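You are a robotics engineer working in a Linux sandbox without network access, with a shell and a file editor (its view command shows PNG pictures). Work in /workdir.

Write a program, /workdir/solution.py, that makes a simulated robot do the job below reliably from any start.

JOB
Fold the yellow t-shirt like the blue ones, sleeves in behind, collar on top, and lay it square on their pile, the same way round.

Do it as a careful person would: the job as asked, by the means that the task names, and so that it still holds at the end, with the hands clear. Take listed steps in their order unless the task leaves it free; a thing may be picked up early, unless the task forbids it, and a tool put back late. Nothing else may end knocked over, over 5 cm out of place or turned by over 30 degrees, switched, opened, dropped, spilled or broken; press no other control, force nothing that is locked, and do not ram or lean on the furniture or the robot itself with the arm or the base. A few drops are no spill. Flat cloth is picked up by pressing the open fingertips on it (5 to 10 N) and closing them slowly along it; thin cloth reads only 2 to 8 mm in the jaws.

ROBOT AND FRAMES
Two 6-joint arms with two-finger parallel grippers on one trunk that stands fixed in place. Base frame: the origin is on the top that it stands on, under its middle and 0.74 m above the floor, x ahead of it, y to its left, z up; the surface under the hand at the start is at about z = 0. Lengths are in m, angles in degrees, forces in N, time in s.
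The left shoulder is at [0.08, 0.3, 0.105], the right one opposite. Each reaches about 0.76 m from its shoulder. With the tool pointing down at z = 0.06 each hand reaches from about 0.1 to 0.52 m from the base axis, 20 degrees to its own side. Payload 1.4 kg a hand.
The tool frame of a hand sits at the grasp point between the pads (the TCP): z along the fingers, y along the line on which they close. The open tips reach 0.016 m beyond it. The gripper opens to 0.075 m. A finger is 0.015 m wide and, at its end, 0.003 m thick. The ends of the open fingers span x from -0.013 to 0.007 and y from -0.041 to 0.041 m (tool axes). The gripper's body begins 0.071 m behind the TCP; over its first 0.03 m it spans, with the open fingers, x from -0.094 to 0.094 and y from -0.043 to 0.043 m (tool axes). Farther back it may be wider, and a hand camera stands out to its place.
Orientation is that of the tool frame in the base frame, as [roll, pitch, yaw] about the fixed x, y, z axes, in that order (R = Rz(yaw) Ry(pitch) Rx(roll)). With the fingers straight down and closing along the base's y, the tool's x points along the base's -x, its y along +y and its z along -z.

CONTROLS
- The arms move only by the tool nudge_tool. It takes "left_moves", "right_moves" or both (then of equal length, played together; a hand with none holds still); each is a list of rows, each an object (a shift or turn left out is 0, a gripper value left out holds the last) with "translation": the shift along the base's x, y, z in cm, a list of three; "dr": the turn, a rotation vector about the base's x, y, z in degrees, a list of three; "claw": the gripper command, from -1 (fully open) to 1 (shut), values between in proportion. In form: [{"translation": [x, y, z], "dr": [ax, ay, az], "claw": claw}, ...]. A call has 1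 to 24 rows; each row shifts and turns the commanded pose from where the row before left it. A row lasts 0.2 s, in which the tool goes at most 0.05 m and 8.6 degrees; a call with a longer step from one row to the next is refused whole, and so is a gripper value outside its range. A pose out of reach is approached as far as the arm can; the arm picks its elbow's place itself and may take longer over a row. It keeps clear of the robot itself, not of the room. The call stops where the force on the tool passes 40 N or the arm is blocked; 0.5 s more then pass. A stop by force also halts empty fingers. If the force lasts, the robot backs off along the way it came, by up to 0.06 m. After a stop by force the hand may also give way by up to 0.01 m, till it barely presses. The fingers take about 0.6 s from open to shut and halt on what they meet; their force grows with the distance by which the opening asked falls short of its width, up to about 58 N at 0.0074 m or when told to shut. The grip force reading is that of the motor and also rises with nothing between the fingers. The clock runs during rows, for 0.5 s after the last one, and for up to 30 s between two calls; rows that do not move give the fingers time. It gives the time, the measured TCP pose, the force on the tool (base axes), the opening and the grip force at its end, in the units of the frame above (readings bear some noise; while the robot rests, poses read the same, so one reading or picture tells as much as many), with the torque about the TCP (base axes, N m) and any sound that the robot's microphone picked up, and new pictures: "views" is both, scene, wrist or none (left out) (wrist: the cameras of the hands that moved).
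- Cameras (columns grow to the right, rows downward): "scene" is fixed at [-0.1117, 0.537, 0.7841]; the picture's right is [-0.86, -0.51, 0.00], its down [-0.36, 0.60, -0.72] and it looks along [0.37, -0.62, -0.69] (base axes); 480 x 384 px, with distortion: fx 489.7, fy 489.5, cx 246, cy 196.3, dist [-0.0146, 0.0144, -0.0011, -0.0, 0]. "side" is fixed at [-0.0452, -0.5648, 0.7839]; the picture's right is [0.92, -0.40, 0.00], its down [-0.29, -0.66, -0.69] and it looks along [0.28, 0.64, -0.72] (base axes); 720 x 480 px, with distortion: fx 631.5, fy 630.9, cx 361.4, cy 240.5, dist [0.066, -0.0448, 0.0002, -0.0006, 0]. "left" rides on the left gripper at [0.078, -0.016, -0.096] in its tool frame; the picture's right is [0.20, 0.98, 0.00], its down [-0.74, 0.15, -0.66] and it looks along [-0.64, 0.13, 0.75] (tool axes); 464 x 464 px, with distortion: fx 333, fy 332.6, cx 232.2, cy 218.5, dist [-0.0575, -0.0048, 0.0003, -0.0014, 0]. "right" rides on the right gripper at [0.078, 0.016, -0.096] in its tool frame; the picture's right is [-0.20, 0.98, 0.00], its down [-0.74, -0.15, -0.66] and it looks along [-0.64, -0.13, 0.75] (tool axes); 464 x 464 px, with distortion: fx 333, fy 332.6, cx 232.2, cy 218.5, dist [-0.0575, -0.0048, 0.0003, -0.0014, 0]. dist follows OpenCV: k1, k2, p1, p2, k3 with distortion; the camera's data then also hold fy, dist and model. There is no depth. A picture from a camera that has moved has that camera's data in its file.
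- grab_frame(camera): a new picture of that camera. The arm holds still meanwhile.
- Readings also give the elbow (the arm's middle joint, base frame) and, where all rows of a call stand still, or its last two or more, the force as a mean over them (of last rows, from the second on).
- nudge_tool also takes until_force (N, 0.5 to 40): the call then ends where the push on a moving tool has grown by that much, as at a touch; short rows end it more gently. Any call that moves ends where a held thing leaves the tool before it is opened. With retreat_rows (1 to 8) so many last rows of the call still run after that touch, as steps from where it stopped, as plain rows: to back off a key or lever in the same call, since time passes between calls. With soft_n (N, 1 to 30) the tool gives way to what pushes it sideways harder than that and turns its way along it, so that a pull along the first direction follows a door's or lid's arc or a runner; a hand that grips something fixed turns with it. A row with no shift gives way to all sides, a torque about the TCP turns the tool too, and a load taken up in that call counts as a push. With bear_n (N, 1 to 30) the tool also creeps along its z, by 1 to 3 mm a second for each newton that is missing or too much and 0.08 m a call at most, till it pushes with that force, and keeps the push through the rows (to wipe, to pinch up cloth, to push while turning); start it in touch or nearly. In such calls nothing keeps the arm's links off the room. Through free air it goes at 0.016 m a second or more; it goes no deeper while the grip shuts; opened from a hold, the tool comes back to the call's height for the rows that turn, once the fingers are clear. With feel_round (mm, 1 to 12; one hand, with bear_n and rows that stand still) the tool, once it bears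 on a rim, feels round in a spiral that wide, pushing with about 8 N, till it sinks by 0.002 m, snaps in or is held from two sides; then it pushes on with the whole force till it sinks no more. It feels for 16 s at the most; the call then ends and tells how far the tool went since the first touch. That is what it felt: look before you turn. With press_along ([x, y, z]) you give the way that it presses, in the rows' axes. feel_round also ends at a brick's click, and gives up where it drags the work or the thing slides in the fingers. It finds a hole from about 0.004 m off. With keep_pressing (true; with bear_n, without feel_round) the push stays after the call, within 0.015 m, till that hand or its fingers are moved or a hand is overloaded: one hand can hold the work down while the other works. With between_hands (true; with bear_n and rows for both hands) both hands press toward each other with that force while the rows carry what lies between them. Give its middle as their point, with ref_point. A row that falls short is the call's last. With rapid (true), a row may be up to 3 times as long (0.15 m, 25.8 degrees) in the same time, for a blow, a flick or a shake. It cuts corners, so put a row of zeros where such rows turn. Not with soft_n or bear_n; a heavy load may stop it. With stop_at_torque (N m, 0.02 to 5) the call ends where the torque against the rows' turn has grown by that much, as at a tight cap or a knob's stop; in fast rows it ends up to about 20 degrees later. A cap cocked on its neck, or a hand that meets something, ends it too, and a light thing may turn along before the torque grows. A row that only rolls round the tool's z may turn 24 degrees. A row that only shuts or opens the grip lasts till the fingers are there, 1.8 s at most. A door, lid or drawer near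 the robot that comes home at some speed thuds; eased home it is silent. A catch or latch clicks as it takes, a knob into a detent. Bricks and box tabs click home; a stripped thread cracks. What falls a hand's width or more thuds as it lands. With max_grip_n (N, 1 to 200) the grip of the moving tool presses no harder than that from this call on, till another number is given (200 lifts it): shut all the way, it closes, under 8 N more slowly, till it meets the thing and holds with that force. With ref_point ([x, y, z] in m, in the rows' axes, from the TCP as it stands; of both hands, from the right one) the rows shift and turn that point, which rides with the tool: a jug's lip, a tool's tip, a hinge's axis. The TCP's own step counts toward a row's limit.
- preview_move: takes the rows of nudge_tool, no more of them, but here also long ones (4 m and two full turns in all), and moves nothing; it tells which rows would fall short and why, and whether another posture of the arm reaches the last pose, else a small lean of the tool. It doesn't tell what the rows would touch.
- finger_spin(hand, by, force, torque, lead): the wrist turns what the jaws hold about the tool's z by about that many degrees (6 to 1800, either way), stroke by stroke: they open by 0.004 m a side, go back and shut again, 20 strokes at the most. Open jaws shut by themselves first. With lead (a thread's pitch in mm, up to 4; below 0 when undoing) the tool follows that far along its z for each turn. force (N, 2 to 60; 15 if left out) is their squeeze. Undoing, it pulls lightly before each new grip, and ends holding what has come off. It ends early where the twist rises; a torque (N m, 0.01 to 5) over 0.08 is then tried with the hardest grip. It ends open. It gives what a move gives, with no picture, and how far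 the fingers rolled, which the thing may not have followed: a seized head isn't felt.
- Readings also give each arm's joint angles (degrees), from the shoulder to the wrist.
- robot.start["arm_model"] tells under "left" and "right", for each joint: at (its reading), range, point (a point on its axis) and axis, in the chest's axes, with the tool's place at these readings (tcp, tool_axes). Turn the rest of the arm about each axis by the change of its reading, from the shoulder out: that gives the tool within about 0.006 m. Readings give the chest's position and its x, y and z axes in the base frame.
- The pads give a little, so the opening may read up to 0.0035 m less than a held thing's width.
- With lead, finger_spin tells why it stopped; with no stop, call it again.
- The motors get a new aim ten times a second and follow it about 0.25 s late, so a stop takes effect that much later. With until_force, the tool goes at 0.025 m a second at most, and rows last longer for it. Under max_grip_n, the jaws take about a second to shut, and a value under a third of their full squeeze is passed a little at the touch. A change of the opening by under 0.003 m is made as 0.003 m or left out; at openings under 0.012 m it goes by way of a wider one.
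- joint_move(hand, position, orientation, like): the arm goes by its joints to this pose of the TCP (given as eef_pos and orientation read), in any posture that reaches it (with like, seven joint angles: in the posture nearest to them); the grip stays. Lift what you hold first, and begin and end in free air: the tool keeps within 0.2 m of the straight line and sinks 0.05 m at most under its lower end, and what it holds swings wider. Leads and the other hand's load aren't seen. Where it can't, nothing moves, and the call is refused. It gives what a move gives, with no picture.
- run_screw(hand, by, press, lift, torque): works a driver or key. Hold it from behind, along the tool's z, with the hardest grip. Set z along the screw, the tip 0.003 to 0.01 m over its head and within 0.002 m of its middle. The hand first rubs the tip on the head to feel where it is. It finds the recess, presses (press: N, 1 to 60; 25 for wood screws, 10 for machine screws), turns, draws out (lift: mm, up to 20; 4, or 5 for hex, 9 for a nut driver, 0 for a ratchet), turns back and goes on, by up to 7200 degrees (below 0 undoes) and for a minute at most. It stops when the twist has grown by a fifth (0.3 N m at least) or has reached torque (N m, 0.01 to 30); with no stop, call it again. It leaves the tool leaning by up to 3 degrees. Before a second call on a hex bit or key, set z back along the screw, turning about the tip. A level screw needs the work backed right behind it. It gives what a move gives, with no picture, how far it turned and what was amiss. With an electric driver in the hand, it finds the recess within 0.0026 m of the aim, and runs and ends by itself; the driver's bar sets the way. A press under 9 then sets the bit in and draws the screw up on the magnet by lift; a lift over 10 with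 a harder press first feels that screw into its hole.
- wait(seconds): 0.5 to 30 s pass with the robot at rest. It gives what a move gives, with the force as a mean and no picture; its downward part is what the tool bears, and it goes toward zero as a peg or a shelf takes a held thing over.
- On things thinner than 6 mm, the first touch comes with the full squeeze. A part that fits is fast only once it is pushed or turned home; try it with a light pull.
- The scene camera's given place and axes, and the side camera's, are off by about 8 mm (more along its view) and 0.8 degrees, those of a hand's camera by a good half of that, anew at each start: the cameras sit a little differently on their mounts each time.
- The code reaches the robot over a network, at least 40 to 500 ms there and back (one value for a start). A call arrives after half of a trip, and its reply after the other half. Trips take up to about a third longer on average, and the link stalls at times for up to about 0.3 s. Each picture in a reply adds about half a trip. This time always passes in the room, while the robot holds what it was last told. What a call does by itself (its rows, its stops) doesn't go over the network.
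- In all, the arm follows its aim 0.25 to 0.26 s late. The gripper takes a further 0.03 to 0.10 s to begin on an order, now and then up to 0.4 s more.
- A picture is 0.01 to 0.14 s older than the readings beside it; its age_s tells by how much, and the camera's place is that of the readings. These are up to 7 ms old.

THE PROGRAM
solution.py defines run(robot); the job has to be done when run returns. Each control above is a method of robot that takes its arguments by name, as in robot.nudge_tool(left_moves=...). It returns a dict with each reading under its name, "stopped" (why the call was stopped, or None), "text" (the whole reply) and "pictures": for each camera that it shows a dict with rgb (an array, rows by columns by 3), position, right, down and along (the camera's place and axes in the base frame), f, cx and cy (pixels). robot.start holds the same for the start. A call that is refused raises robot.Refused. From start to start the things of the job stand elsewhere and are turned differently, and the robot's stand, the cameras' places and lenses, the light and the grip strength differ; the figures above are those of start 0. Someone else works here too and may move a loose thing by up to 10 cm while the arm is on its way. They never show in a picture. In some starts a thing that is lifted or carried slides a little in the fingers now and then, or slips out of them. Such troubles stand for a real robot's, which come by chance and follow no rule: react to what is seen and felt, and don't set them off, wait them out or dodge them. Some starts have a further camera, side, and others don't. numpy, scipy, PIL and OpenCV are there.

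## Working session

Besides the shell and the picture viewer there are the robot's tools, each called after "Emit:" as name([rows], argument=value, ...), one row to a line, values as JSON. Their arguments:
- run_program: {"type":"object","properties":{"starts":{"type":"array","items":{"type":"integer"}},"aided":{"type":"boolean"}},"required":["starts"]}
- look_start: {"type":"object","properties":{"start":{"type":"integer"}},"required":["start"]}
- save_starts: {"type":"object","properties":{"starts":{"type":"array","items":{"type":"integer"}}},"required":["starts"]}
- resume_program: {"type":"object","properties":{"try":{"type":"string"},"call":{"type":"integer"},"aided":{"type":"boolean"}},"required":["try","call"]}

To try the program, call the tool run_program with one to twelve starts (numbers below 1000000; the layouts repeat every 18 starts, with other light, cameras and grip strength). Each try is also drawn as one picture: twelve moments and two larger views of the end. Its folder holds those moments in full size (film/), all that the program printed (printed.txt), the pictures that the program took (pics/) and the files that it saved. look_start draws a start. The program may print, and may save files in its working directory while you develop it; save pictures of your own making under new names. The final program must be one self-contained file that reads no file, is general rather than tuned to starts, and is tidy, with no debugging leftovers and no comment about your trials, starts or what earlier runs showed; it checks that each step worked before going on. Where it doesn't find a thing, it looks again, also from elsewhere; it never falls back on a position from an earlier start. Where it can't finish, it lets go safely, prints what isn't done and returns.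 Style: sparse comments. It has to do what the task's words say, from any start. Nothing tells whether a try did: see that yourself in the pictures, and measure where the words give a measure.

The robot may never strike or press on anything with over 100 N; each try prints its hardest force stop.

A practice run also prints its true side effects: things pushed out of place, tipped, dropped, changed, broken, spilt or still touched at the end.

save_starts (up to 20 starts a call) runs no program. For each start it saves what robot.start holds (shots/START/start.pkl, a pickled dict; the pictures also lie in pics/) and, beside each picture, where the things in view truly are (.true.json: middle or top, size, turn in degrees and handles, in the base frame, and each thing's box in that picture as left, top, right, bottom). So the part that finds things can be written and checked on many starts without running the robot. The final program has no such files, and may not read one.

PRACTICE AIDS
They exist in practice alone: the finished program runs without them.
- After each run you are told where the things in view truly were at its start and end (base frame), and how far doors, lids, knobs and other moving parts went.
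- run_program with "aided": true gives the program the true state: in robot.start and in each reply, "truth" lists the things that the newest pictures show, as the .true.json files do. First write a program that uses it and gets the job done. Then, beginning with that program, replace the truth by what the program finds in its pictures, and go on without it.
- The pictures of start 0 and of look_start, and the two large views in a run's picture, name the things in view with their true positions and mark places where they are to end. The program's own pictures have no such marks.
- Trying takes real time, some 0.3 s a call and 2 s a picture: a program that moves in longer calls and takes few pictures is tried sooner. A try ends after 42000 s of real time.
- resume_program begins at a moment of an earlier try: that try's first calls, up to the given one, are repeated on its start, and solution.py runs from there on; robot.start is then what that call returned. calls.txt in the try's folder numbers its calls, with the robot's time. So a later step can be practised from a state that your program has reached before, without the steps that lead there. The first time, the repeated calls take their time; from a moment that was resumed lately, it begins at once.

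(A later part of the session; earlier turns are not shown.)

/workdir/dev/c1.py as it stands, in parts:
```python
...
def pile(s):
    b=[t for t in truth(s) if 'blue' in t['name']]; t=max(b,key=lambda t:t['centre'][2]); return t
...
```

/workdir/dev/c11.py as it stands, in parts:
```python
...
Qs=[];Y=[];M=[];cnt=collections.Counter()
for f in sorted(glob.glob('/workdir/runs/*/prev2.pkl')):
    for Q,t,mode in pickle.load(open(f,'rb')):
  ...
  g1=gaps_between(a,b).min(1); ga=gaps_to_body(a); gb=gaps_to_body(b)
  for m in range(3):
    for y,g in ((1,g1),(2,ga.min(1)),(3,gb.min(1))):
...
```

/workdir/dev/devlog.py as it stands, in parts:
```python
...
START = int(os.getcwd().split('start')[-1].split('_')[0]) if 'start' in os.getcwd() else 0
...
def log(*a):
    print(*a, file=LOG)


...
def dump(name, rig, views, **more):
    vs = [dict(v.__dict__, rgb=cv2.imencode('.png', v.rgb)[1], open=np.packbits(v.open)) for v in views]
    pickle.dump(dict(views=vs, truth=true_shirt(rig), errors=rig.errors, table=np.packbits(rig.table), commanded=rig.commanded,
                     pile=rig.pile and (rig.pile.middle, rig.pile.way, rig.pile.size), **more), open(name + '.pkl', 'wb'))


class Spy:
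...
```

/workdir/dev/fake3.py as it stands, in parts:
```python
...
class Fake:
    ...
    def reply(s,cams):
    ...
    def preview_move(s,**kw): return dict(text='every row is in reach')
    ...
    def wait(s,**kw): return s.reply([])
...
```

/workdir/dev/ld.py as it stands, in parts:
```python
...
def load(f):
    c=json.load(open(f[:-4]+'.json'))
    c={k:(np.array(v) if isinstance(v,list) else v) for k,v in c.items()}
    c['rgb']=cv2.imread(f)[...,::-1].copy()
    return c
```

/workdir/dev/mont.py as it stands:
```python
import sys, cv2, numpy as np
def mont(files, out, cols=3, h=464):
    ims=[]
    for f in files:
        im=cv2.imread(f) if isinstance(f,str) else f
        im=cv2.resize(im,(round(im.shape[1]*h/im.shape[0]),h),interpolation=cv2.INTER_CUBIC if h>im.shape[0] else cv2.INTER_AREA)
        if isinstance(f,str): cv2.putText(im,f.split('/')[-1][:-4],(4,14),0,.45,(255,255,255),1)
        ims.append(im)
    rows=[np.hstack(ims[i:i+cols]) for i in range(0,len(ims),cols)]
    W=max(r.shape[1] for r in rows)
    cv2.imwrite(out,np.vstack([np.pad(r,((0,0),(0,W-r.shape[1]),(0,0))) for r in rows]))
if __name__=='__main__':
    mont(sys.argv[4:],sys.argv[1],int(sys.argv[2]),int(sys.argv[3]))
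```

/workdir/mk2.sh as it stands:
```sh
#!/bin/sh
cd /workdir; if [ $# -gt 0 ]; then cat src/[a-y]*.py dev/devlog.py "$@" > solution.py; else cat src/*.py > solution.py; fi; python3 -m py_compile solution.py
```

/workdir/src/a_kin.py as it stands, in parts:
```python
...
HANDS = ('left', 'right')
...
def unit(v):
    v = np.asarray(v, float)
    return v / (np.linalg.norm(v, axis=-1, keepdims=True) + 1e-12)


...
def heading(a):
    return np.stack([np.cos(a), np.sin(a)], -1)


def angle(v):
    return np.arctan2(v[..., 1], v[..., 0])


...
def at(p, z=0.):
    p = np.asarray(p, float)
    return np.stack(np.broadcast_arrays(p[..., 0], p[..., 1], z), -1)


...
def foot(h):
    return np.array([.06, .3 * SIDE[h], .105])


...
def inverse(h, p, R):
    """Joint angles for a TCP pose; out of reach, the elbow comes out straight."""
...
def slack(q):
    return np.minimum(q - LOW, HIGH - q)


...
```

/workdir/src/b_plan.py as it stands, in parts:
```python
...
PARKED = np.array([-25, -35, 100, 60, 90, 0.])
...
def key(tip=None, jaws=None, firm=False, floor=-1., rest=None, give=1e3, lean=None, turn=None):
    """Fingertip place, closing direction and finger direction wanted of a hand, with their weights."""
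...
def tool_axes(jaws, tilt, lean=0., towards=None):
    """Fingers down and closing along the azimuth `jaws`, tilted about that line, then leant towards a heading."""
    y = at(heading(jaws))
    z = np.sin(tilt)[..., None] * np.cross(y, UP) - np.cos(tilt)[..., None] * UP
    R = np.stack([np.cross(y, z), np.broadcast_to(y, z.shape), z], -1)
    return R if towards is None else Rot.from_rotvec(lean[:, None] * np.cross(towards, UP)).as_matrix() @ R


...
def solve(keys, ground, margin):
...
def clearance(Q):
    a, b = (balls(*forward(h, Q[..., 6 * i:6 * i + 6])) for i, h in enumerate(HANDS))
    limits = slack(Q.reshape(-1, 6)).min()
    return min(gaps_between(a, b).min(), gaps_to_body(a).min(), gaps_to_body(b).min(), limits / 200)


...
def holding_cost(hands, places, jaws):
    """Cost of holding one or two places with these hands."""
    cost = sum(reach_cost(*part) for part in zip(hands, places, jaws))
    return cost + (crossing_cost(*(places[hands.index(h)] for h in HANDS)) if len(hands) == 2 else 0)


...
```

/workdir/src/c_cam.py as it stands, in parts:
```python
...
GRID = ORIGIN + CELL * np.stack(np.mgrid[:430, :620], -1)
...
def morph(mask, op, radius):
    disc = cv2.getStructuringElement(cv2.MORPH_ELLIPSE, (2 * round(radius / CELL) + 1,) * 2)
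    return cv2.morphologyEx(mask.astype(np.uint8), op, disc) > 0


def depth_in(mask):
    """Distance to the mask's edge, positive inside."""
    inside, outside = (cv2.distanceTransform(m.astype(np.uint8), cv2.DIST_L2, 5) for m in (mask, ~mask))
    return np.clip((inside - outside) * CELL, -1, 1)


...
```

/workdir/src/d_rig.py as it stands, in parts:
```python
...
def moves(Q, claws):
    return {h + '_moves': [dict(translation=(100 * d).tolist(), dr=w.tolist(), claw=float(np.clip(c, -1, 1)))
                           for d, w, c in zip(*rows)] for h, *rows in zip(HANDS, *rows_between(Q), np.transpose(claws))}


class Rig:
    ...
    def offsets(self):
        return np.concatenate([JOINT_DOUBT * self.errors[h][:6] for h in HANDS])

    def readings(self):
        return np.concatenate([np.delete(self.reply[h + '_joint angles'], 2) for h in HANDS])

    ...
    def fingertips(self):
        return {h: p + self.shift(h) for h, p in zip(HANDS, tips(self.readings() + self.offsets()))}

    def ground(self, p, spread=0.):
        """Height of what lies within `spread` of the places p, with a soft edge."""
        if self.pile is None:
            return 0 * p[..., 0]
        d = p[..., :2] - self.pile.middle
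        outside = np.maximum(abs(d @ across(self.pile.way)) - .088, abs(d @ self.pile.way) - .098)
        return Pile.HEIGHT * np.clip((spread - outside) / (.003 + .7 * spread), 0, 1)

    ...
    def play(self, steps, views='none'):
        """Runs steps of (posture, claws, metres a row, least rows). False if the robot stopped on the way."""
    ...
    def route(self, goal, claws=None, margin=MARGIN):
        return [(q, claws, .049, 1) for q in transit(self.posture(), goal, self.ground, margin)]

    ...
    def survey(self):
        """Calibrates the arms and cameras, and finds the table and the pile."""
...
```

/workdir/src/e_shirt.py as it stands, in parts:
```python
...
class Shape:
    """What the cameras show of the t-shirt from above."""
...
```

View /workdir/start0/pics/000_side.png

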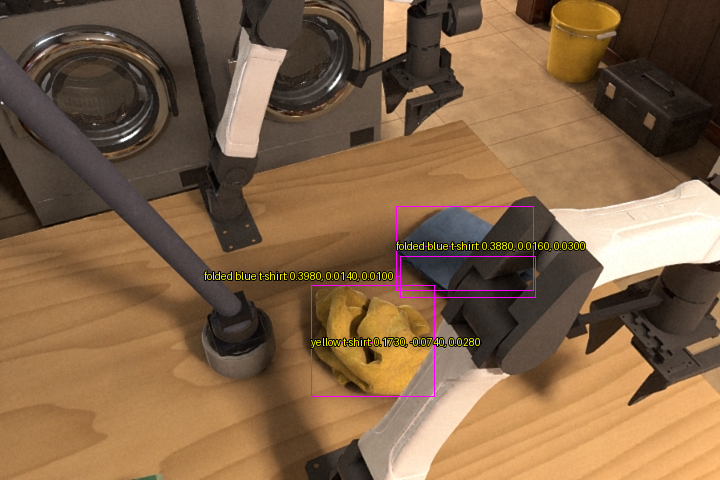

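```bash
cd /workdir; cat > dev/x4.py <<'E'


def run(robot):
    log(time.ctime())
    if robot.start['clock'] > 0:
        time.sleep(20)
        robot.wait(seconds=5)
        log('resumed', time.ctime(), list(robot.start), list(robot.start['pictures']))
        return
    rig = Rig(Spy(robot))
    rng = np.random.default_rng(START)
    views = rig.survey()
    dump('step0', rig, views)
    shape = Shape(rig, views)
    log('PILE', rig.pile.middle, np.degrees(angle(rig.pile.way)), rig.pile.size)
    free = (depth_in(rig.table) > .05) & (shape.depth < -.1) & (rig.ground(GRID, .09) == 0) & ~morph(rig.clutter, cv2.MORPH_DILATE, .1)
    P = GRID[::10, ::10][free[::10, ::10]]
    touches = []
    for _ in range(4):
        for _ in range(500):
            p, j = P[rng.integers(len(P), size=2)], heading(rng.uniform(0, 6.3, 2))
            if holding_cost(HANDS, p, j) < 1.5 and p[:, 0].min() > .15:
                break
        else:
            continue
        Q, cost = rig.solve({h: [key(at(p[i], z), j[i], z < .05) for z in (.09, .028, -.006, -.011, .09)] for i, h in enumerate(HANDS)})
        rig.play(rig.route(Q[0], [-.2, -.2]), views='wrist')
        for k in range(5):
            if k:
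                rig.play([(Q[k], None, .015 if k in (2, 3) else .04, 1)])
            f = rig.fingertips()
            touches.append((k, p, j, Q[k], rig.readings(), rig.offsets(), [f[h] for h in HANDS], [rig.reply[h + '_wrist_force'] for h in HANDS]))
    pickle.dump(touches, open('touch.pkl', 'wb'))
    rig.play(rig.route(np.r_[10, 0, 85, 80, 90, 0., PARKED], [-.2, -.2]))
    out, t0 = [], time.time()
    while time.time() - t0 < 200:
        p = np.array([rng.uniform(-.02, .24), rng.uniform(-.33, .3), rng.choice([.02, .02, .05, .1, .2, .35])])
        for _ in range(30):
            R = tool_axes(rng.uniform(0, 6.3, 1), rng.normal(0, .35, 1), np.abs(rng.normal(0, .15 + 2 * p[2], 1)), unit(at(p[:2] - foot('left')[:2])))[0]
            q = inverse('left', p, R)
            if slack(q).min() > 7:
                break
        else:
            continue
        via = inverse('left', p + (.14, 0, .03), R)
        if slack(via).min() < 3 or clearance(np.r_[via, PARKED]) < .015 or clearance(np.r_[q, PARKED]) > .06:
            continue
        Q = np.vstack([np.linspace(rig.commanded[:6], via, 7), np.linspace(via, q, 19)[1:]])
        Q = np.hstack([Q, np.tile(rig.commanded[6:], (25, 1))])
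        try:
            r = robot.preview_move(left_moves=[dict(m, claw=-.2) for m in moves(Q, [rig.claws] * 24)['left_moves']])
        except robot.Refused:
            continue
        out.append((Q, r['text'], 3))
    pickle.dump(out, open('prev3.pkl', 'wb'))
    log(len(out), time.ctime())
E
./mk2.sh dev/x4.py; ls runs | tr '\n' ' '; cat runs/010_start*/calls.txt | head -5
```

```text
002_start0 003_start0 004_start0 004_start16 004_start3 004_start8 006_start1 006_start10 006_start12 006_start13 006_start14 006_start15 006_start16 006_start17 006_start3 006_start5 006_start7 006_start8 007_start0 007_start1 007_start10 007_start13 007_start14 007_start16 007_start2 007_start3 007_start6 007_start9 008_start0 008_start10 008_start20 008_start31 008_start34 008_start37 008_start45 008_start53 008_start58 008_start68 008_start69 008_start7 009_start1 009_start3 009_start5 010_start11 010_start12 010_start8 011_start107 011_start119 011_start122 011_start134 011_start136 011_start16 011_start24 011_start49 011_start57 011_start66 011_start77 011_start90 1 1.5 s nudge_tool
2 1.6 s preview_move
3 1.7 s preview_move
4 1.9 s preview_move
5 2.0 s preview_move
```

Emit:
run_program(starts=[0,1,2,3,4,5,6,7,8,9,10,11])

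```text
start 0: the program ran to its end; ended at 103 s after 257 calls; force stops 0; side effects: none; picture: runs/012_start0/film.png
truly, at the start (base frame, m): yellow t-shirt middle [0.173, -0.074, 0.028], its own corners (two of the hem, then the upper outer ends) [[0.151, -0.011, 0.002], [0.215, -0.03, 0.002], [0.258, -0.069, 0.001], [0.149, -0.095, 0.001]], the middle of its top edge [0.242, -0.097, 0.02], 23% lying open; folded blue t-shirt middle [0.388, 0.016, 0.03], turned -156.0 degrees; folded blue t-shirt middle [0.398, 0.014, 0.01], turned -159.0 degrees
truly, at the end (base frame, m): yellow t-shirt middle [0.173, -0.074, 0.028], its own corners (two of the hem, then the upper outer ends) [[0.151, -0.011, 0.002], [0.215, -0.03, 0.002], [0.258, -0.069, 0.001], [0.149, -0.095, 0.001]], the middle of its top edge [0.242, -0.097, 0.02], 23% lying open; folded blue t-shirt middle [0.388, 0.016, 0.03], turned -156.0 degrees; folded blue t-shirt middle [0.398, 0.014, 0.01], turned -159.0 degrees

start 1: the program ran to its end; ended at 127 s after 158 calls; force stops 1, the hardest at 40 N; side effects: none; picture: runs/012_start1/film.png
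truly, at the start (base frame, m): yellow t-shirt middle [0.259, -0.016, 0.028], its own corners (two of the hem, then the upper outer ends) [[0.233, 0.046, 0.002], [0.298, 0.03, 0.002], [0.343, -0.005, 0.001], [0.236, -0.038, 0.001]], the middle of its top edge [0.329, -0.035, 0.02], 23% lying open; folded blue t-shirt middle [0.554, -0.04, 0.03], turned -180.0 degrees; folded blue t-shirt middle [0.559, -0.046, 0.01], turned 177.0 degrees
truly, at the end (base frame, m): yellow t-shirt middle [0.259, -0.016, 0.028], its own corners (two of the hem, then the upper outer ends) [[0.233, 0.046, 0.002], [0.298, 0.03, 0.002], [0.343, -0.005, 0.001], [0.236, -0.038, 0.001]], the middle of its top edge [0.329, -0.035, 0.02], 23% lying open; folded blue t-shirt middle [0.554, -0.04, 0.03], turned -180.0 degrees; folded blue t-shirt middle [0.559, -0.046, 0.01], turned 177.0 degrees

start 2: the program ran to its end; ended at 108 s after 239 calls; force stops 0; side effects: none; picture: runs/012_start2/film.png
truly, at the start (base frame, m): yellow t-shirt middle [0.267, -0.117, 0.028], its own corners (two of the hem, then the upper outer ends) [[0.219, -0.07, 0.002], [0.285, -0.06, 0.002], [0.341, -0.076, 0.001], [0.253, -0.146, 0.001]], the middle of its top edge [0.339, -0.109, 0.02], 23% lying open; folded blue t-shirt middle [0.451, 0.012, 0.03], turned 173.0 degrees
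truly, at the end (base frame, m): yellow t-shirt middle [0.267, -0.117, 0.028], its own corners (two of the hem, then the upper outer ends) [[0.219, -0.07, 0.002], [0.285, -0.06, 0.002], [0.341, -0.076, 0.001], [0.253, -0.146, 0.001]], the middle of its top edge [0.339, -0.109, 0.02], 23% lying open; folded blue t-shirt middle [0.451, 0.012, 0.03], turned 173.0 degrees; folded blue t-shirt middle [0.456, 0.007, 0.01], turned 171.0 degrees

start 3: the program ran to its end; ended at 109 s after 226 calls; force stops 0; side effects: none; picture: runs/012_start3/film.png
truly, at the start (base frame, m): yellow t-shirt middle [0.187, -0.018, 0.028], its own corners (two of the hem, then the upper outer ends) [[0.179, 0.048, 0.002], [0.237, 0.015, 0.002], [0.27, -0.032, 0.001], [0.158, -0.033, 0.001]], the middle of its top edge [0.249, -0.056, 0.02], 23% lying open; folded blue t-shirt middle [0.472, -0.034, 0.01], turned 125.0 degrees; folded blue t-shirt middle [0.473, -0.028, 0.03], turned 128.0 degrees
truly, at the end (base frame, m): yellow t-shirt middle [0.187, -0.018, 0.028], its own corners (two of the hem, then the upper outer ends) [[0.179, 0.048, 0.002], [0.237, 0.015, 0.002], [0.27, -0.032, 0.001], [0.158, -0.033, 0.001]], the middle of its top edge [0.249, -0.056, 0.02], 23% lying open; folded blue t-shirt middle [0.473, -0.028, 0.03], turned 128.0 degrees; folded blue t-shirt middle [0.472, -0.034, 0.01], turned 125.0 degrees

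start 4: the program ran to its end; ended at 112 s after 207 calls; force stops 0; side effects: none; picture: runs/012_start4/film.png
truly, at the start (base frame, m): yellow t-shirt middle [0.136, -0.003, 0.028], its own corners (two of the hem, then the upper outer ends) [[0.117, 0.061, 0.002], [0.18, 0.038, 0.002], [0.22, -0.003, 0.001], [0.11, -0.022, 0.001]], the middle of its top edge [0.203, -0.03, 0.02], 23% lying open; folded blue t-shirt middle [0.456, -0.081, 0.03], turned 174.0 degrees; folded blue t-shirt middle [0.461, -0.086, 0.01], turned 172.0 degrees
truly, at the end (base frame, m): yellow t-shirt middle [0.136, -0.003, 0.028], its own corners (two of the hem, then the upper outer ends) [[0.117, 0.061, 0.002], [0.18, 0.038, 0.002], [0.22, -0.003, 0.001], [0.11, -0.022, 0.001]], the middle of its top edge [0.203, -0.03, 0.02], 23% lying open; folded blue t-shirt middle [0.456, -0.081, 0.03], turned 174.0 degrees; folded blue t-shirt middle [0.461, -0.086, 0.01], turned 172.0 degrees

start 5: the program ran to its end; ended at 109 s after 234 calls; force stops 0; side effects: none; picture: runs/012_start5/film.png
truly, at the start (base frame, m): yellow t-shirt middle [0.206, -0.076, 0.028], its own corners (two of the hem, then the upper outer ends) [[0.243, -0.02, 0.002], [0.265, -0.083, 0.002], [0.26, -0.14, 0.001], [0.174, -0.068, 0.001]], the middle of its top edge [0.227, -0.145, 0.02], 23% lying open; folded blue t-shirt middle [0.46, -0.148, 0.03], turned 143.0 degrees; folded blue t-shirt middle [0.463, -0.158, 0.01], turned 140.0 degrees
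truly, at the end (base frame, m): yellow t-shirt middle [0.206, -0.076, 0.028], its own corners (two of the hem, then the upper outer ends) [[0.243, -0.02, 0.002], [0.265, -0.083, 0.002], [0.26, -0.14, 0.001], [0.174, -0.068, 0.001]], the middle of its top edge [0.227, -0.145, 0.02], 23% lying open; folded blue t-shirt middle [0.46, -0.148, 0.03], turned 143.0 degrees; folded blue t-shirt middle [0.463, -0.158, 0.01], turned 140.0 degrees

start 6: the program ran to its end; ended at 124 s after 171 calls; force stops 0; side effects: none; picture: runs/012_start6/film.png
truly, at the start (base frame, m): yellow t-shirt middle [0.195, -0.039, 0.028], its own corners (two of the hem, then the upper outer ends) [[0.206, 0.027, 0.002], [0.252, -0.021, 0.002], [0.271, -0.076, 0.001], [0.163, -0.045, 0.001]], the middle of its top edge [0.243, -0.093, 0.02], 23% lying open; folded blue t-shirt middle [0.362, -0.235, 0.03], turned 133.0 degrees; folded blue t-shirt middle [0.361, -0.242, 0.01], turned 130.0 degrees
truly, at the end (base frame, m): yellow t-shirt middle [0.195, -0.039, 0.028], its own corners (two of the hem, then the upper outer ends) [[0.206, 0.027, 0.002], [0.252, -0.021, 0.002], [0.271, -0.076, 0.001], [0.163, -0.045, 0.001]], the middle of its top edge [0.243, -0.093, 0.02], 23% lying open; folded blue t-shirt middle [0.362, -0.235, 0.03], turned 133.0 degrees; folded blue t-shirt middle [0.361, -0.242, 0.01], turned 130.0 degrees

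start 7: the program ran to its end; ended at 126 s after 163 calls; force stops 0; side effects: none; picture: runs/012_start7/film.png
truly, at the start (base frame, m): yellow t-shirt middle [0.216, -0.072, 0.028], its own corners (two of the hem, then the upper outer ends) [[0.171, -0.022, 0.002], [0.238, -0.016, 0.002], [0.292, -0.035, 0.001], [0.201, -0.1, 0.001]], the middle of its top edge [0.288, -0.068, 0.02], 23% lying open; folded blue t-shirt middle [0.487, 0.101, 0.03], turned -148.0 degrees; folded blue t-shirt middle [0.493, 0.101, 0.01], turned -151.0 degrees
truly, at the end (base frame, m): yellow t-shirt middle [0.216, -0.072, 0.028], its own corners (two of the hem, then the upper outer ends) [[0.171, -0.022, 0.002], [0.238, -0.016, 0.002], [0.292, -0.035, 0.001], [0.201, -0.1, 0.001]], the middle of its top edge [0.288, -0.068, 0.02], 23% lying open; folded blue t-shirt middle [0.487, 0.101, 0.03], turned -148.0 degrees; folded blue t-shirt middle [0.493, 0.101, 0.01], turned -151.0 degrees
solution.py:313: RuntimeWarning: invalid value encountered in scalar divide
  return dist(p, a + (b - a) * np.clip(dot(p - a, b - a) / dot(b - a, b - a), 0, 1)[..., None])

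start 8: the program ran to its end; ended at 95 s after 295 calls; force stops 0; side effects: none; picture: runs/012_start8/film.png
truly, at the start (base frame, m): yellow t-shirt middle [0.214, -0.042, 0.028], its own corners (two of the hem, then the upper outer ends) [[0.181, 0.017, 0.002], [0.247, 0.008, 0.002], [0.296, -0.023, 0.001], [0.193, -0.066, 0.001]], the middle of its top edge [0.285, -0.054, 0.02], 23% lying open; folded blue t-shirt middle [0.494, 0.023, 0.03], turned 162.0 degrees; folded blue t-shirt middle [0.496, 0.019, 0.01], turned 159.0 degrees
truly, at the end (base frame, m): yellow t-shirt middle [0.214, -0.042, 0.028], its own corners (two of the hem, then the upper outer ends) [[0.181, 0.017, 0.002], [0.247, 0.008, 0.002], [0.296, -0.023, 0.001], [0.193, -0.066, 0.001]], the middle of its top edge [0.285, -0.054, 0.02], 23% lying open; folded blue t-shirt middle [0.494, 0.023, 0.03], turned 162.0 degrees; folded blue t-shirt middle [0.496, 0.019, 0.01], turned 159.0 degrees

start 9: the program ran to its end; ended at 93 s after 354 calls; force stops 0; side effects: none; picture: runs/012_start9/film.png
truly, at the start (base frame, m): yellow t-shirt middle [0.178, -0.029, 0.028], its own corners (two of the hem, then the upper outer ends) [[0.219, 0.024, 0.002], [0.237, -0.041, 0.002], [0.228, -0.097, 0.001], [0.147, -0.02, 0.001]], the middle of its top edge [0.195, -0.1, 0.02], 23% lying open; folded blue t-shirt middle [0.417, -0.171, 0.03], turned 111.0 degrees; folded blue t-shirt middle [0.416, -0.174, 0.01], turned 108.0 degrees
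truly, at the end (base frame, m): yellow t-shirt middle [0.178, -0.029, 0.028], its own corners (two of the hem, then the upper outer ends) [[0.219, 0.024, 0.002], [0.237, -0.041, 0.002], [0.228, -0.097, 0.001], [0.147, -0.02, 0.001]], the middle of its top edge [0.195, -0.1, 0.02], 23% lying open; folded blue t-shirt middle [0.417, -0.171, 0.03], turned 111.0 degrees; folded blue t-shirt middle [0.416, -0.174, 0.01], turned 108.0 degrees

start 10: the program ran to its end; ended at 107 s after 251 calls; force stops 0; side effects: none; picture: runs/012_start10/film.png
truly, at the start (base frame, m): yellow t-shirt middle [0.152, 0.023, 0.028], its own corners (two of the hem, then the upper outer ends) [[0.121, 0.083, 0.002], [0.187, 0.073, 0.002], [0.235, 0.041, 0.001], [0.131, -0.001, 0.001]], the middle of its top edge [0.224, 0.01, 0.02], 23% lying open; folded blue t-shirt middle [0.451, 0.195, 0.03], turned 157.0 degrees; folded blue t-shirt middle [0.453, 0.193, 0.01], turned 154.0 degrees
truly, at the end (base frame, m): yellow t-shirt middle [0.152, 0.023, 0.028], its own corners (two of the hem, then the upper outer ends) [[0.121, 0.083, 0.002], [0.187, 0.073, 0.002], [0.235, 0.041, 0.001], [0.131, -0.001, 0.001]], the middle of its top edge [0.224, 0.01, 0.02], 23% lying open; folded blue t-shirt middle [0.451, 0.195, 0.03], turned 157.0 degrees; folded blue t-shirt middle [0.453, 0.193, 0.01], turned 154.0 degrees

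start 11: the program ran to its end; ended at 106 s after 319 calls; force stops 0; side effects: none; picture: runs/012_start11/film.png
truly, at the start (base frame, m): yellow t-shirt middle [0.131, -0.071, 0.028], its own corners (two of the hem, then the upper outer ends) [[0.112, -0.007, 0.002], [0.175, -0.03, 0.002], [0.215, -0.071, 0.001], [0.105, -0.09, 0.001]], the middle of its top edge [0.198, -0.098, 0.02], 23% lying open; folded blue t-shirt middle [0.433, -0.113, 0.03], turned -178.0 degrees; folded blue t-shirt middle [0.438, -0.119, 0.01], turned 179.0 degrees
truly, at the end (base frame, m): yellow t-shirt middle [0.131, -0.071, 0.028], its own corners (two of the hem, then the upper outer ends) [[0.112, -0.007, 0.002], [0.175, -0.03, 0.002], [0.215, -0.071, 0.001], [0.105, -0.09, 0.001]], the middle of its top edge [0.198, -0.098, 0.02], 23% lying open; folded blue t-shirt middle [0.433, -0.113, 0.03], turned -178.0 degrees
```

Emit:
run_program(starts=[12,13,14,15,16,17])

```text
start 12: the program ran to its end; ended at 88 s after 402 calls; force stops 0; side effects: none; picture: runs/013_start12/film.png
truly, at the start (base frame, m): yellow t-shirt middle [0.138, -0.062, 0.028], its own corners (two of the hem, then the upper outer ends) [[0.113, 0.001, 0.002], [0.178, -0.016, 0.002], [0.222, -0.053, 0.001], [0.114, -0.083, 0.001]], the middle of its top edge [0.207, -0.082, 0.02], 23% lying open; folded blue t-shirt middle [0.429, 0.096, 0.03], turned 162.0 degrees; folded blue t-shirt middle [0.431, 0.093, 0.01], turned 159.0 degrees
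truly, at the end (base frame, m): yellow t-shirt middle [0.138, -0.062, 0.028], its own corners (two of the hem, then the upper outer ends) [[0.113, 0.001, 0.002], [0.178, -0.016, 0.002], [0.222, -0.053, 0.001], [0.114, -0.083, 0.001]], the middle of its top edge [0.207, -0.082, 0.02], 23% lying open; folded blue t-shirt middle [0.429, 0.096, 0.03], turned 162.0 degrees; folded blue t-shirt middle [0.431, 0.093, 0.01], turned 159.0 degrees

start 13: the program ran to its end; ended at 117 s after 206 calls; force stops 0; side effects: none; picture: runs/013_start13/film.png
truly, at the start (base frame, m): yellow t-shirt middle [0.279, -0.036, 0.028], its own corners (two of the hem, then the upper outer ends) [[0.221, -0.069, 0.002], [0.229, -0.003, 0.002], [0.259, 0.046, 0.001], [0.304, -0.057, 0.001]], the middle of its top edge [0.29, 0.036, 0.02], 23% lying open; folded blue t-shirt middle [0.319, 0.223, 0.03], turned -88.0 degrees; folded blue t-shirt middle [0.325, 0.228, 0.01], turned -91.0 degrees; green napkin middle [0.441, -0.426, 0.019], its own corners [[0.454, -0.422, 0.001], [0.481, -0.54, 0.026], [0.506, -0.47, 0.032], [0.342, -0.342, 0.001]], 24% lying open; napkin holder middle [0.27, -0.7, 0.009], turned -90.0 degrees
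truly, at the end (base frame, m): yellow t-shirt middle [0.279, -0.036, 0.028], its own corners (two of the hem, then the upper outer ends) [[0.221, -0.069, 0.002], [0.229, -0.003, 0.002], [0.259, 0.046, 0.001], [0.304, -0.057, 0.001]], the middle of its top edge [0.29, 0.036, 0.02], 23% lying open; folded blue t-shirt middle [0.319, 0.223, 0.03], turned -88.0 degrees; folded blue t-shirt middle [0.325, 0.228, 0.01], turned -91.0 degrees; green napkin middle [0.441, -0.426, 0.019], its own corners [[0.454, -0.422, 0.001], [0.481, -0.54, 0.026], [0.506, -0.47, 0.032], [0.342, -0.342, 0.001]], 24% lying open; turned post middle [0.093, -0.631, 0.042], turned -90.0 degrees; turned post middle [0.093, -0.677, 0.042], turned -90.0 degrees; napkin holder middle [0.27, -0.7, 0.009], turned -90.0 degrees; turned post middle [0.093, -0.723, 0.042], turned -90.0 degrees

start 14: the program ran to its end; ended at 142 s after 145 calls; force stops 0; side effects: none; picture: runs/013_start14/film.png
truly, at the start (base frame, m): yellow t-shirt middle [0.322, 0.182, 0.028], its own corners (two of the hem, then the upper outer ends) [[0.276, 0.134, 0.002], [0.265, 0.2, 0.002], [0.28, 0.255, 0.001], [0.352, 0.169, 0.001]], the middle of its top edge [0.313, 0.254, 0.02], 23% lying open; green napkin middle [0.491, -0.176, 0.019], its own corners [[0.504, -0.172, 0.001], [0.531, -0.29, 0.026], [0.556, -0.22, 0.032], [0.392, -0.092, 0.001]], 24% lying open; napkin holder middle [0.32, -0.45, 0.009], turned -90.0 degrees; folded blue t-shirt middle [0.243, 0.407, 0.03], turned -80.0 degrees; folded blue t-shirt middle [0.248, 0.416, 0.01], turned -83.0 degrees; turned post middle [0.143, -0.381, 0.042], turned -90.0 degrees; turned post middle [0.143, -0.427, 0.042], turned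 -90.0 degrees; drilled post block middle [0.143, -0.45, 0.011], turned -90.0 degrees; turned post middle [0.143, -0.473, 0.042], turned -90.0 degrees; turned post middle [0.143, -0.519, 0.042], turned -90.0 degrees
truly, at the end (base frame, m): yellow t-shirt middle [0.322, 0.182, 0.028], its own corners (two of the hem, then the upper outer ends) [[0.276, 0.134, 0.002], [0.265, 0.2, 0.002], [0.28, 0.255, 0.001], [0.352, 0.169, 0.001]], the middle of its top edge [0.313, 0.254, 0.02], 23% lying open; folded blue t-shirt middle [0.243, 0.407, 0.03], turned -80.0 degrees; folded blue t-shirt middle [0.248, 0.416, 0.01], turned -83.0 degrees; turned post middle [0.143, -0.381, 0.042], turned -90.0 degrees; turned post middle [0.143, -0.427, 0.042], turned -90.0 degrees; napkin holder middle [0.32, -0.45, 0.009], turned -90.0 degrees; turned post middle [0.143, -0.473, 0.042], turned -90.0 degrees; turned post middle [0.143, -0.519, 0.042], turned -90.0 degrees; drilled post block middle [0.143, -0.45, 0.011], turned -90.0 degrees; green napkin middle [0.491, -0.176, 0.019], its own corners [[0.504, -0.172, 0.001], [0.531, -0.29, 0.026], [0.556, -0.22, 0.032], [0.392, -0.092, 0.001]], 24% lying open

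start 15: the program ran to its end; ended at 100 s after 298 calls; force stops 0; side effects: none; picture: runs/013_start15/film.png
truly, at the start (base frame, m): yellow t-shirt middle [0.275, -0.087, 0.028], its own corners (two of the hem, then the upper outer ends) [[0.237, -0.031, 0.002], [0.304, -0.034, 0.002], [0.355, -0.06, 0.001], [0.256, -0.113, 0.001]], the middle of its top edge [0.347, -0.092, 0.02], 23% lying open; folded blue t-shirt middle [0.497, 0.088, 0.03], turned -143.0 degrees; folded blue t-shirt middle [0.499, 0.089, 0.01], turned -146.0 degrees
truly, at the end (base frame, m): yellow t-shirt middle [0.275, -0.087, 0.028], its own corners (two of the hem, then the upper outer ends) [[0.237, -0.031, 0.002], [0.304, -0.034, 0.002], [0.355, -0.06, 0.001], [0.256, -0.113, 0.001]], the middle of its top edge [0.347, -0.092, 0.02], 23% lying open; folded blue t-shirt middle [0.497, 0.088, 0.03], turned -143.0 degrees; folded blue t-shirt middle [0.499, 0.089, 0.01], turned -146.0 degrees

start 16: the program ran to its end; ended at 102 s after 312 calls; force stops 0; side effects: none; picture: runs/013_start16/film.png
truly, at the start (base frame, m): yellow t-shirt middle [0.208, 0.01, 0.028], its own corners (two of the hem, then the upper outer ends) [[0.187, 0.074, 0.002], [0.25, 0.053, 0.002], [0.293, 0.014, 0.001], [0.183, -0.01, 0.001]], the middle of its top edge [0.277, -0.014, 0.02], 23% lying open; folded blue t-shirt middle [0.482, 0.182, 0.03], turned -172.0 degrees; folded blue t-shirt middle [0.491, 0.177, 0.01], turned -175.0 degrees
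truly, at the end (base frame, m): yellow t-shirt middle [0.208, 0.01, 0.028], its own corners (two of the hem, then the upper outer ends) [[0.187, 0.074, 0.002], [0.25, 0.053, 0.002], [0.293, 0.014, 0.001], [0.183, -0.01, 0.001]], the middle of its top edge [0.277, -0.014, 0.02], 23% lying open; folded blue t-shirt middle [0.482, 0.182, 0.03], turned -172.0 degrees; folded blue t-shirt middle [0.491, 0.177, 0.01], turned -175.0 degrees

start 17: the program ran to its end; ended at 106 s after 266 calls; force stops 0; side effects: none; picture: runs/013_start17/film.png
truly, at the start (base frame, m): yellow t-shirt middle [0.223, 0.044, 0.028], its own corners (two of the hem, then the upper outer ends) [[0.194, 0.105, 0.002], [0.26, 0.091, 0.002], [0.306, 0.057, 0.001], [0.2, 0.021, 0.001]], the middle of its top edge [0.293, 0.027, 0.02], 23% lying open; folded blue t-shirt middle [0.483, 0.136, 0.03], turned 175.0 degrees; folded blue t-shirt middle [0.487, 0.131, 0.01], turned 172.0 degrees
truly, at the end (base frame, m): yellow t-shirt middle [0.223, 0.044, 0.028], its own corners (two of the hem, then the upper outer ends) [[0.194, 0.105, 0.002], [0.26, 0.091, 0.002], [0.306, 0.057, 0.001], [0.2, 0.021, 0.001]], the middle of its top edge [0.293, 0.027, 0.02], 23% lying open; folded blue t-shirt middle [0.483, 0.136, 0.03], turned 175.0 degrees; folded blue t-shirt middle [0.487, 0.131, 0.01], turned 172.0 degrees
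```

Emit:
resume_program(try="010_start8", call=3)

```text
start 8: the program ran to its end; ended at 27 s after 1 calls; force stops 0; side effects: none; picture: runs/014_start8/film.png
truly, at the start (base frame, m): yellow t-shirt middle [0.214, -0.042, 0.028], its own corners (two of the hem, then the upper outer ends) [[0.181, 0.017, 0.002], [0.247, 0.008, 0.002], [0.296, -0.023, 0.001], [0.193, -0.066, 0.001]], the middle of its top edge [0.285, -0.054, 0.02], 23% lying open; folded blue t-shirt middle [0.494, 0.023, 0.03], turned 162.0 degrees; folded blue t-shirt middle [0.496, 0.019, 0.01], turned 159.0 degrees
truly, at the end (base frame, m): yellow t-shirt middle [0.214, -0.042, 0.028], its own corners (two of the hem, then the upper outer ends) [[0.181, 0.017, 0.002], [0.247, 0.008, 0.002], [0.296, -0.023, 0.001], [0.193, -0.066, 0.001]], the middle of its top edge [0.285, -0.054, 0.02], 23% lying open; folded blue t-shirt middle [0.494, 0.023, 0.03], turned 162.0 degrees; folded blue t-shirt middle [0.496, 0.019, 0.01], turned 159.0 degrees
```

```bash
cd /workdir; for d in runs/012_start0 runs/012_start7 runs/013_start12 runs/014_start8; do head -1 $d/log.txt; tail -1 $d/log.txt | cut -c1-400; done; grep -h PILE runs/01[23]_start?/log.txt runs/01[23]_start??/log.txt >/dev/null; for s in $(seq 0 17); do echo -n "$s "; grep -h PILE runs/01[23]_start$s/log.txt; done; grep -h -i "force\|block" runs/012_start1/log.txt | cut -c1-260
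cat > dev/c16.py <<'E'
exec(open('/workdir/dev/use.py').read())
rows=[]
for s in range(18):
    f=glob.glob(f'/workdir/runs/01[23]_start{s}/touch.pkl')[0]; T=pickle.load(open(f,'rb'))
    for n in range(0,len(T),5):
        for i in range(2):
            r=[s,i,*T[n][1][i]]
            for k in range(4):
                _,p,j,Q,rd,off,tp,F=T[n+k]; r+=list(1000*(tp[i]-at(p[i],(.09,.028,-.006,-.011)[k])))+[F[i][2]]
            rows.append(r)
A=np.array(rows); np.set_printoptions(precision=1)
print(len(A)); print('mean',A[:,4:].mean(0)); print('sd',A[:,4:].std(0))
print('z read at contact', np.percentile(A[:,18]-11,[0,5,25,50,75,95,100]), 'F',np.percentile(A[:,19],[0,5,25,50,75,95,100]))
z=A[:,18]-11
m=np.array([z[(A[:,0]==s)&(A[:,1]==i)].mean() for s,i in A[:,:2]]); print('within',(z-m).std(),'between',m.std())
r=np.hypot(A[:,2]-.06,A[:,3]-.3*(1-2*A[:,1]))
for a,b in ((0,.25),(.25,.35),(.35,.45),(.45,.7)):
    k=(r>a)&(r<=b); print(a,b,k.sum(),'hover',A[k,8:12].mean(0),'z',z[k].mean().round(1),z[k].std().round(1),'F',A[k,15].mean().round(1),A[k,19].mean().round(1),A[k,19].std().round(1))
E
python3 dev/c16.py
```

```text
Tue Dec 29 07:58:41 2026
232 Tue Dec 29 08:05:38 2026
Tue Dec 29 07:58:41 2026
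137 Tue Dec 29 08:06:34 2026
Tue Dec 29 08:08:50 2026
377 Tue Dec 29 08:15:50 2026
Tue Dec 29 08:18:37 2026
resumed Tue Dec 29 08:20:18 2026 ['stopped', 'text', 'clock', 'left_eef_pos', 'left_orientation', 'left_wrist_force', 'left_torque', 'left_opening', 'left_grip_force', 'left_joint angles', 'left_elbow', 'left hand out of reach, approached as far as the arm can', 'right_eef_pos', 'right_orientation', 'right_wrist_force', 'right_torque', 'right_opening', 'right_grip_force', 'right_joint angles', 'ri
0 PILE [0.386 0.019] -68.0 [0.161 0.182]
1 PILE [ 0.55  -0.035] -91.50000000000001 [0.165 0.182]
2 PILE [0.446 0.014] -98.5 [0.162 0.18 ]
3 PILE [ 0.48  -0.027] -145.0 [0.158 0.184]
4 PILE [ 0.457 -0.08 ] -98.5 [0.16  0.181]
5 PILE [ 0.452 -0.142] -128.5 [0.159 0.182]
6 PILE [ 0.364 -0.233] -139.5 [0.16  0.183]
7 PILE [0.476 0.108] -60.00000000000001 [0.162 0.181]
8 PILE [0.49  0.029] -110.5 [0.162 0.181]
9 PILE [ 0.421 -0.172] -161.0 [0.163 0.182]
10 PILE [0.433 0.195] -114.00000000000001 [0.161 0.192]
11 PILE [ 0.426 -0.112] -89.0 [0.163 0.181]
12 PILE [0.43  0.093] -110.0 [0.162 0.184]
13 PILE [0.309 0.219] 0.0 [0.162 0.183]
14 PILE [0.234 0.408] 11.500000000000002 [0.165 0.176]
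15 PILE [0.493 0.095] -55.0 [0.16  0.181]
16 PILE [0.473 0.184] -82.50000000000001 [0.16  0.181]
17 PILE [0.488 0.134] -98.5 [0.162 0.186]
   168 +  4s t=48.6 n=1 l [0.561 0.237 0.019] F[-1  0  1] op 0.0448 0 r [ 0.239 -0.243  0.018] F[ 0 -1  0] op 0.0448 0 stopped in row 1 (left hand): the force on the tool passed its limit at 40 N (the readings are from after the stop); the commanded pose is no
144
mean [ 0.3  0.1  1.8 -0.1  0.7  0.2  5.5  1.1  0.9  0.1  6.4  2.1  1.   0.2  9.3  5.5]
sd [3.  1.9 3.1 1.8 1.4 1.2 2.  1.2 1.1 1.1 2.6 2.2 1.1 1.1 2.9 3.1]
z read at contact [-6.1 -4.9 -3.7 -2.5 -0.5  4.1  9.2] F [-1.1  0.8  3.2  5.4  7.3 11.1 13.2]
within 1.8840159915449535 between 2.179034558624268
0 0.25 52 hover [1.2 0.6 4.1 1.6] z -2.6 1.4 F 3.7 8.5 2.5
0.25 0.35 30 hover [ 0.9 -0.1  5.5  1.3] z -3.5 1.2 F 1.5 4.7 1.7
0.35 0.45 16 hover [1.  0.2 7.  0.9] z -3.3 1.2 F 1.3 3.0 1.6
0.45 0.7 46 hover [-0.   0.1  6.7  0.3] z 1.1 3.2 F 0.9 3.6 2.2
```

```bash
cd /workdir; grep -n -B3 -A3 "stopped" runs/012_start1/log.txt | cut -c1-200; python3 - <<'E'
import pickle,numpy as np
np.set_printoptions(suppress=True,linewidth=190,precision=3)
for t in pickle.load(open('/workdir/runs/012_start1/touch.pkl','rb'))[::5]: print(t[1].ravel(),t[2].ravel(),t[3].round())
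E
python3 dev/mont.py v/a.png 2 400 shots/1/pics/000_scene.png $(ls shots/1/pics/000_side.png shots/1/pics/000_left.png 2>/dev/null | tail -1)
```

```text
13-   144 + 14s t=44.1 n=14 l [0.557 0.24  0.114] F[-10   1  -4] op 0.0448 0 r [ 0.241 -0.246  0.111] F[1 0 1] op 0.0448 0 
14-   158 +  5s t=45.9 n=2 l [0.559 0.238 0.054] F[-5  1  0] op 0.0448 0 r [ 0.239 -0.244  0.052] F[1 0 2] op 0.0448 0 
15-   163 +  6s t=47.4 n=3 l [0.561 0.236 0.023] F[ 0 -1  0] op 0.0448 0 r [ 0.24  -0.244  0.017] F[0 1 5] op 0.0445 0 
16:   168 +  4s t=48.6 n=1 l [0.561 0.237 0.019] F[-1  0  1] op 0.0448 0 r [ 0.239 -0.243  0.018] F[ 0 -1  0] op 0.0448 0 stopped in row 1 (left hand): the force on the tool passed its limit at 40 N (
17-   172 +  5s t=50.3 n=3 l [0.556 0.238 0.098] F[-4  1 -2] op 0.0448 0 r [ 0.237 -0.245  0.102] F[-1  0 -2] op 0.0448 0 
18-   178 + 11s t=53.9 n=12 l [0.61  0.263 0.105] F[4 0 2] op 0.0448 0 r [ 0.204 -0.285  0.108] F[1 0 0] op 0.0448 0 
19-   189 +  5s t=55.6 n=2 l [0.611 0.262 0.051] F[-4  0 -1] op 0.0448 0 r [ 0.203 -0.287  0.051] F[-1  2  2] op 0.0448 0 
[ 0.56  0.3   0.64 -0.24] [-0.384  0.923 -0.889  0.457] [  0.  42.  50.  67.  97.  22.  -1.  56.  33.  61.  59. -52.]
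[ 0.56  0.24  0.24 -0.24] [ 0.252 -0.968 -0.333  0.943] [  6.  52.  32.  79.  94.  20.  18. -14. 120.  68.  90.  -2.]
[ 0.62  0.26  0.2  -0.28] [ 0.53   0.848  0.985 -0.172] [  2.  54.  32.  66.  78. -27.  21. -28. 129.  75.  90. -59.]
[ 0.42  0.2   0.38 -0.28] [-0.997 -0.077  0.032 -0.999] [ 20.  20.  84.  70.  89. -65.   3.  14.  92.  67.  90.   1.]
```

```bash
cd /workdir; sed -i "s#glob.glob('/workdir/runs/\*/prev2.pkl')#glob.glob('/workdir/runs/*/prev[23].pkl')#" dev/c11.py; sed -i 's/for m in range(3)/for m in range(4)/g' dev/c11.py; python3 dev/c11.py; cat dev/c12.py
```

```text
74 (0, 'left', "the arm would meet the robot's body", 1)
5 (0, 'left', "the arm would meet the robot's body", 2)
99 (0, 'left', 'the arm would meet the other arm', 1)
4 (0, 'left', 'the arm would meet the other arm', 2)
343 (0, 'ok')
25 (0, 'right', "the arm would meet the robot's body", 1)
16 (0, 'right', "the arm would meet the robot's body", 2)
73 (0, 'right', 'the arm would meet the other arm', 1)
6 (0, 'right', 'the arm would meet the other arm', 2)
485 (1, 'left', "the arm would meet the robot's body", 1)
70 (1, 'ok')
226 (2, 'left', "the arm would meet the robot's body", 1)
17 (2, 'ok')
1372 (3, 'left', "the arm would meet the robot's body", 1)
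368 (3, 'left', 'the arm would meet the other arm', 1)
2306 (3, 'ok')
0 1 182 [-0.033 -0.025 -0.016 -0.012 -0.005  0.005  0.019]
0 2 79 [-0.045 -0.037 -0.018 -0.011 -0.005  0.002  0.045]
0 3 41 [-0.053 -0.039 -0.026 -0.017 -0.009 -0.002  0.006]
0 0 1331 [-0.064 -0.031 -0.014 -0.004  0.009  0.027  0.05 ]
1 2 485 [-0.043 -0.036 -0.018 -0.009 -0.004  0.003  0.018]
1 0 695 [-0.046 -0.032 -0.014 -0.005  0.001  0.017  0.033]
2 2 226 [-0.03  -0.019 -0.009 -0.005 -0.001  0.002  0.01 ]
2 0 277 [-0.035 -0.016 -0.006 -0.002  0.003  0.012  0.034]
3 1 368 [-0.038 -0.024 -0.012 -0.006 -0.     0.011  0.044]
3 2 1372 [-0.046 -0.026 -0.012 -0.005  0.002  0.072  0.118]
3 0 8658 [-0.042 -0.01   0.01   0.042  0.077  0.107  0.116]
[ 0  0  2  2  0  0  0  2  2  1  0  0  1  0  2 10  2  2 14  0  1 38]
[  0   0   0   0   0   0   0   0   3   0   0   0   0   0   0  68  23  26 123   2   4 236]
[72  3 20 93  1  0  0 26  5  5  0  0  0  0  0  0  0  0  0  0  0  1]
[153  40  30 197  18   0   4 206  40  22   7  22  31  80  12  33  26  11 157   1   6 276]
__name__='x'
exec(open('/workdir/dev/c11.py').read())
# add old data
for f in glob.glob('/workdir/runs/*/prev.pkl'):
    for l,r,g,t in pickle.load(open(f,'rb')):
        if 'every' in t: y=0
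        elif 'no clear' in t and 'other arm' in t: y=1
        elif 'no clear' in t and 'body' in t: y=2
        else: continue
        Qs=np.vstack([Qs,np.r_[inverse('left',*g),inverse('right',*r)]]); Y=np.r_[Y,y]; M=np.r_[M,3]
a,b=(balls(*forward(h,Qs[:,6*i:6*i+6])) for i,h in enumerate(HANDS))
g=np.minimum(gaps_between(a,b).min(1),np.minimum(gaps_to_body(a).min(1),gaps_to_body(b).min(1)))
k=(abs(g)<.05); Qs,Y,M=Qs[k],Y[k],M[k]; print(len(Y))
# frames: 0 hand, 1 palm link, 2 forearm, 3 upper arm, 4 turret, 5 fixed base
def frames(h,q):
    p,R,J=forward(h,q); s=SIDE[h]; out=at(heading(-s*np.radians(q[:,0]))); left=np.cross(UP,out)*s
    sh,el,wr,pa=np.moveaxis(J,1,0)
    def F(z): z=unit(z); return np.stack([np.cross(left*s,z),left,z],-1)
    Rs=[R*[1,s,1],F(pa-wr),F(wr-el),F(el-sh),F(0*out+UP),np.tile(np.diag([1,s,1.]),(len(q),1,1))]
    return np.stack([p,wr,el,sh,0*p+foot(h),0*p+foot(h)],1),np.stack(Rs,1)
FA,FB=frames('left',Qs[:,:6]),frames('right',Qs[:,6:])
init=[(0,*c,r) for c,r in zip(HAND_BALLS,RADII)]+[(0,0,.02,-.03,.02),(0,0,-.02,-.03,.02),(0,-.06,0,-.07,.035),(0,.05,0,-.085,.025)]
nh=len(init)
init+=[(1,0,0,.074,.06),(1,0,0,0,.055)]+[(2,0,0,.252*t,.055) for t in (.8,.6,.4,.2)]+[(3,0,0,.264*t,.045) for t in (1,.8,.6,.4,.2)]+[(3,0,0,0,.055),(4,0,0,-.05,.055),(5,0,0,-.09,.05)]
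init=np.array(init); fr=init[:,0].astype(int); n=len(init); P0=POLE.copy()
x0=np.r_[init[:,1:].ravel(),P0.ravel()]
own=np.nonzero(fr>=3)[0]; mov=np.nonzero(fr<=2)[0]; hand=np.nonzero(fr==0)[0]
def model(x,grad=False,T=.002):
    B=x[:4*n].reshape(n,4); P=x[4*n:].reshape(-1,4); N=len(Y)
    C=[F[0][:,fr]+np.einsum('nkij,kj->nki',F[1][:,fr],B[:,:3]) for F in (FA,FB)]
    C=np.concatenate(C+[np.broadcast_to(P[:,:3],(N,len(P),3))],1); r=np.r_[B[:,3],B[:,3],P[:,3]]
    D=C[:,I]-C[:,Jx]; d=np.sqrt((D**2).sum(-1)); G=d-r[I]-r[Jx]
    G=np.where(OK,G,1); m=G.min(1)
    if not grad: return m
    W=np.exp((m[:,None]-G)/T); S=W.sum(1); W/=S[:,None]; g=(W*G).sum(1)
    z=np.where(Y>0,g,-g)/.003; w=np.where(Y>0,1.5,1.); L=(w*np.logaddexp(0,z)).sum(); dg=w/(1+np.exp(-z))*np.where(Y>0,1,-1)/.003
    W=W*(1+(g[:,None]-G)/T)*dg[:,None]; U=D/d[...,None]*W[...,None]
    dC=np.einsum('npi,pk->nki',U,INC,optimize=True); dr=-W.sum(0)@abs(INC)
    dB=sum(np.einsum('nki,nkij->kj',dC[:,s*n:s*n+n],F[1][:,fr]) for s,F in enumerate((FA,FB)))
    gr=np.r_[np.c_[dB,dr[:n]+dr[n:2*n]].ravel(),np.c_[dC[:,2*n:].sum(0),dr[2*n:]].ravel()]
    return L+((x-x0)**2/sd**2).sum()/2, gr+(x-x0)/sd**2
pairs=[(i,n+j,1) for i in mov for j in mov]+[(s*n+i,2*n+j,2+s) for s in (0,1) for i in mov for j in range(8)]+[(s*n+i,s*n+j,2+s) for s in (0,1) for i in range(nh+1) for j in own[1:]]
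I,Jx,K=np.array(pairs).T; INC=np.zeros((len(I),2*n+len(P0))); INC[np.arange(len(I)),I]=1; INC[np.arange(len(I)),Jx]=-1
OK=(Y[:,None]==0)|(K==Y[:,None])
sd=np.full(len(x0),.012); 
r=minimize(lambda u:(lambda v:(v[0],v[1]*.01))(model(x0+u*.01,True)),0*x0,jac=True,method='L-BFGS-B',options=dict(maxiter=150)); x=x0+r.x*.01; print(r.fun)
np.save('/tmp/x.npy',x); print(np.c_[fr,x[:4*n].reshape(n,4)]); print(x[4*n:].reshape(-1,4)[:8]); g=model(x)
for m in range(4):
    for y in range(4):
        k=(M==m)&(Y==y)
        if k.any(): print(m,y,k.sum(),np.percentile(g[k],[0,2,10,50,90,98,100]))
```

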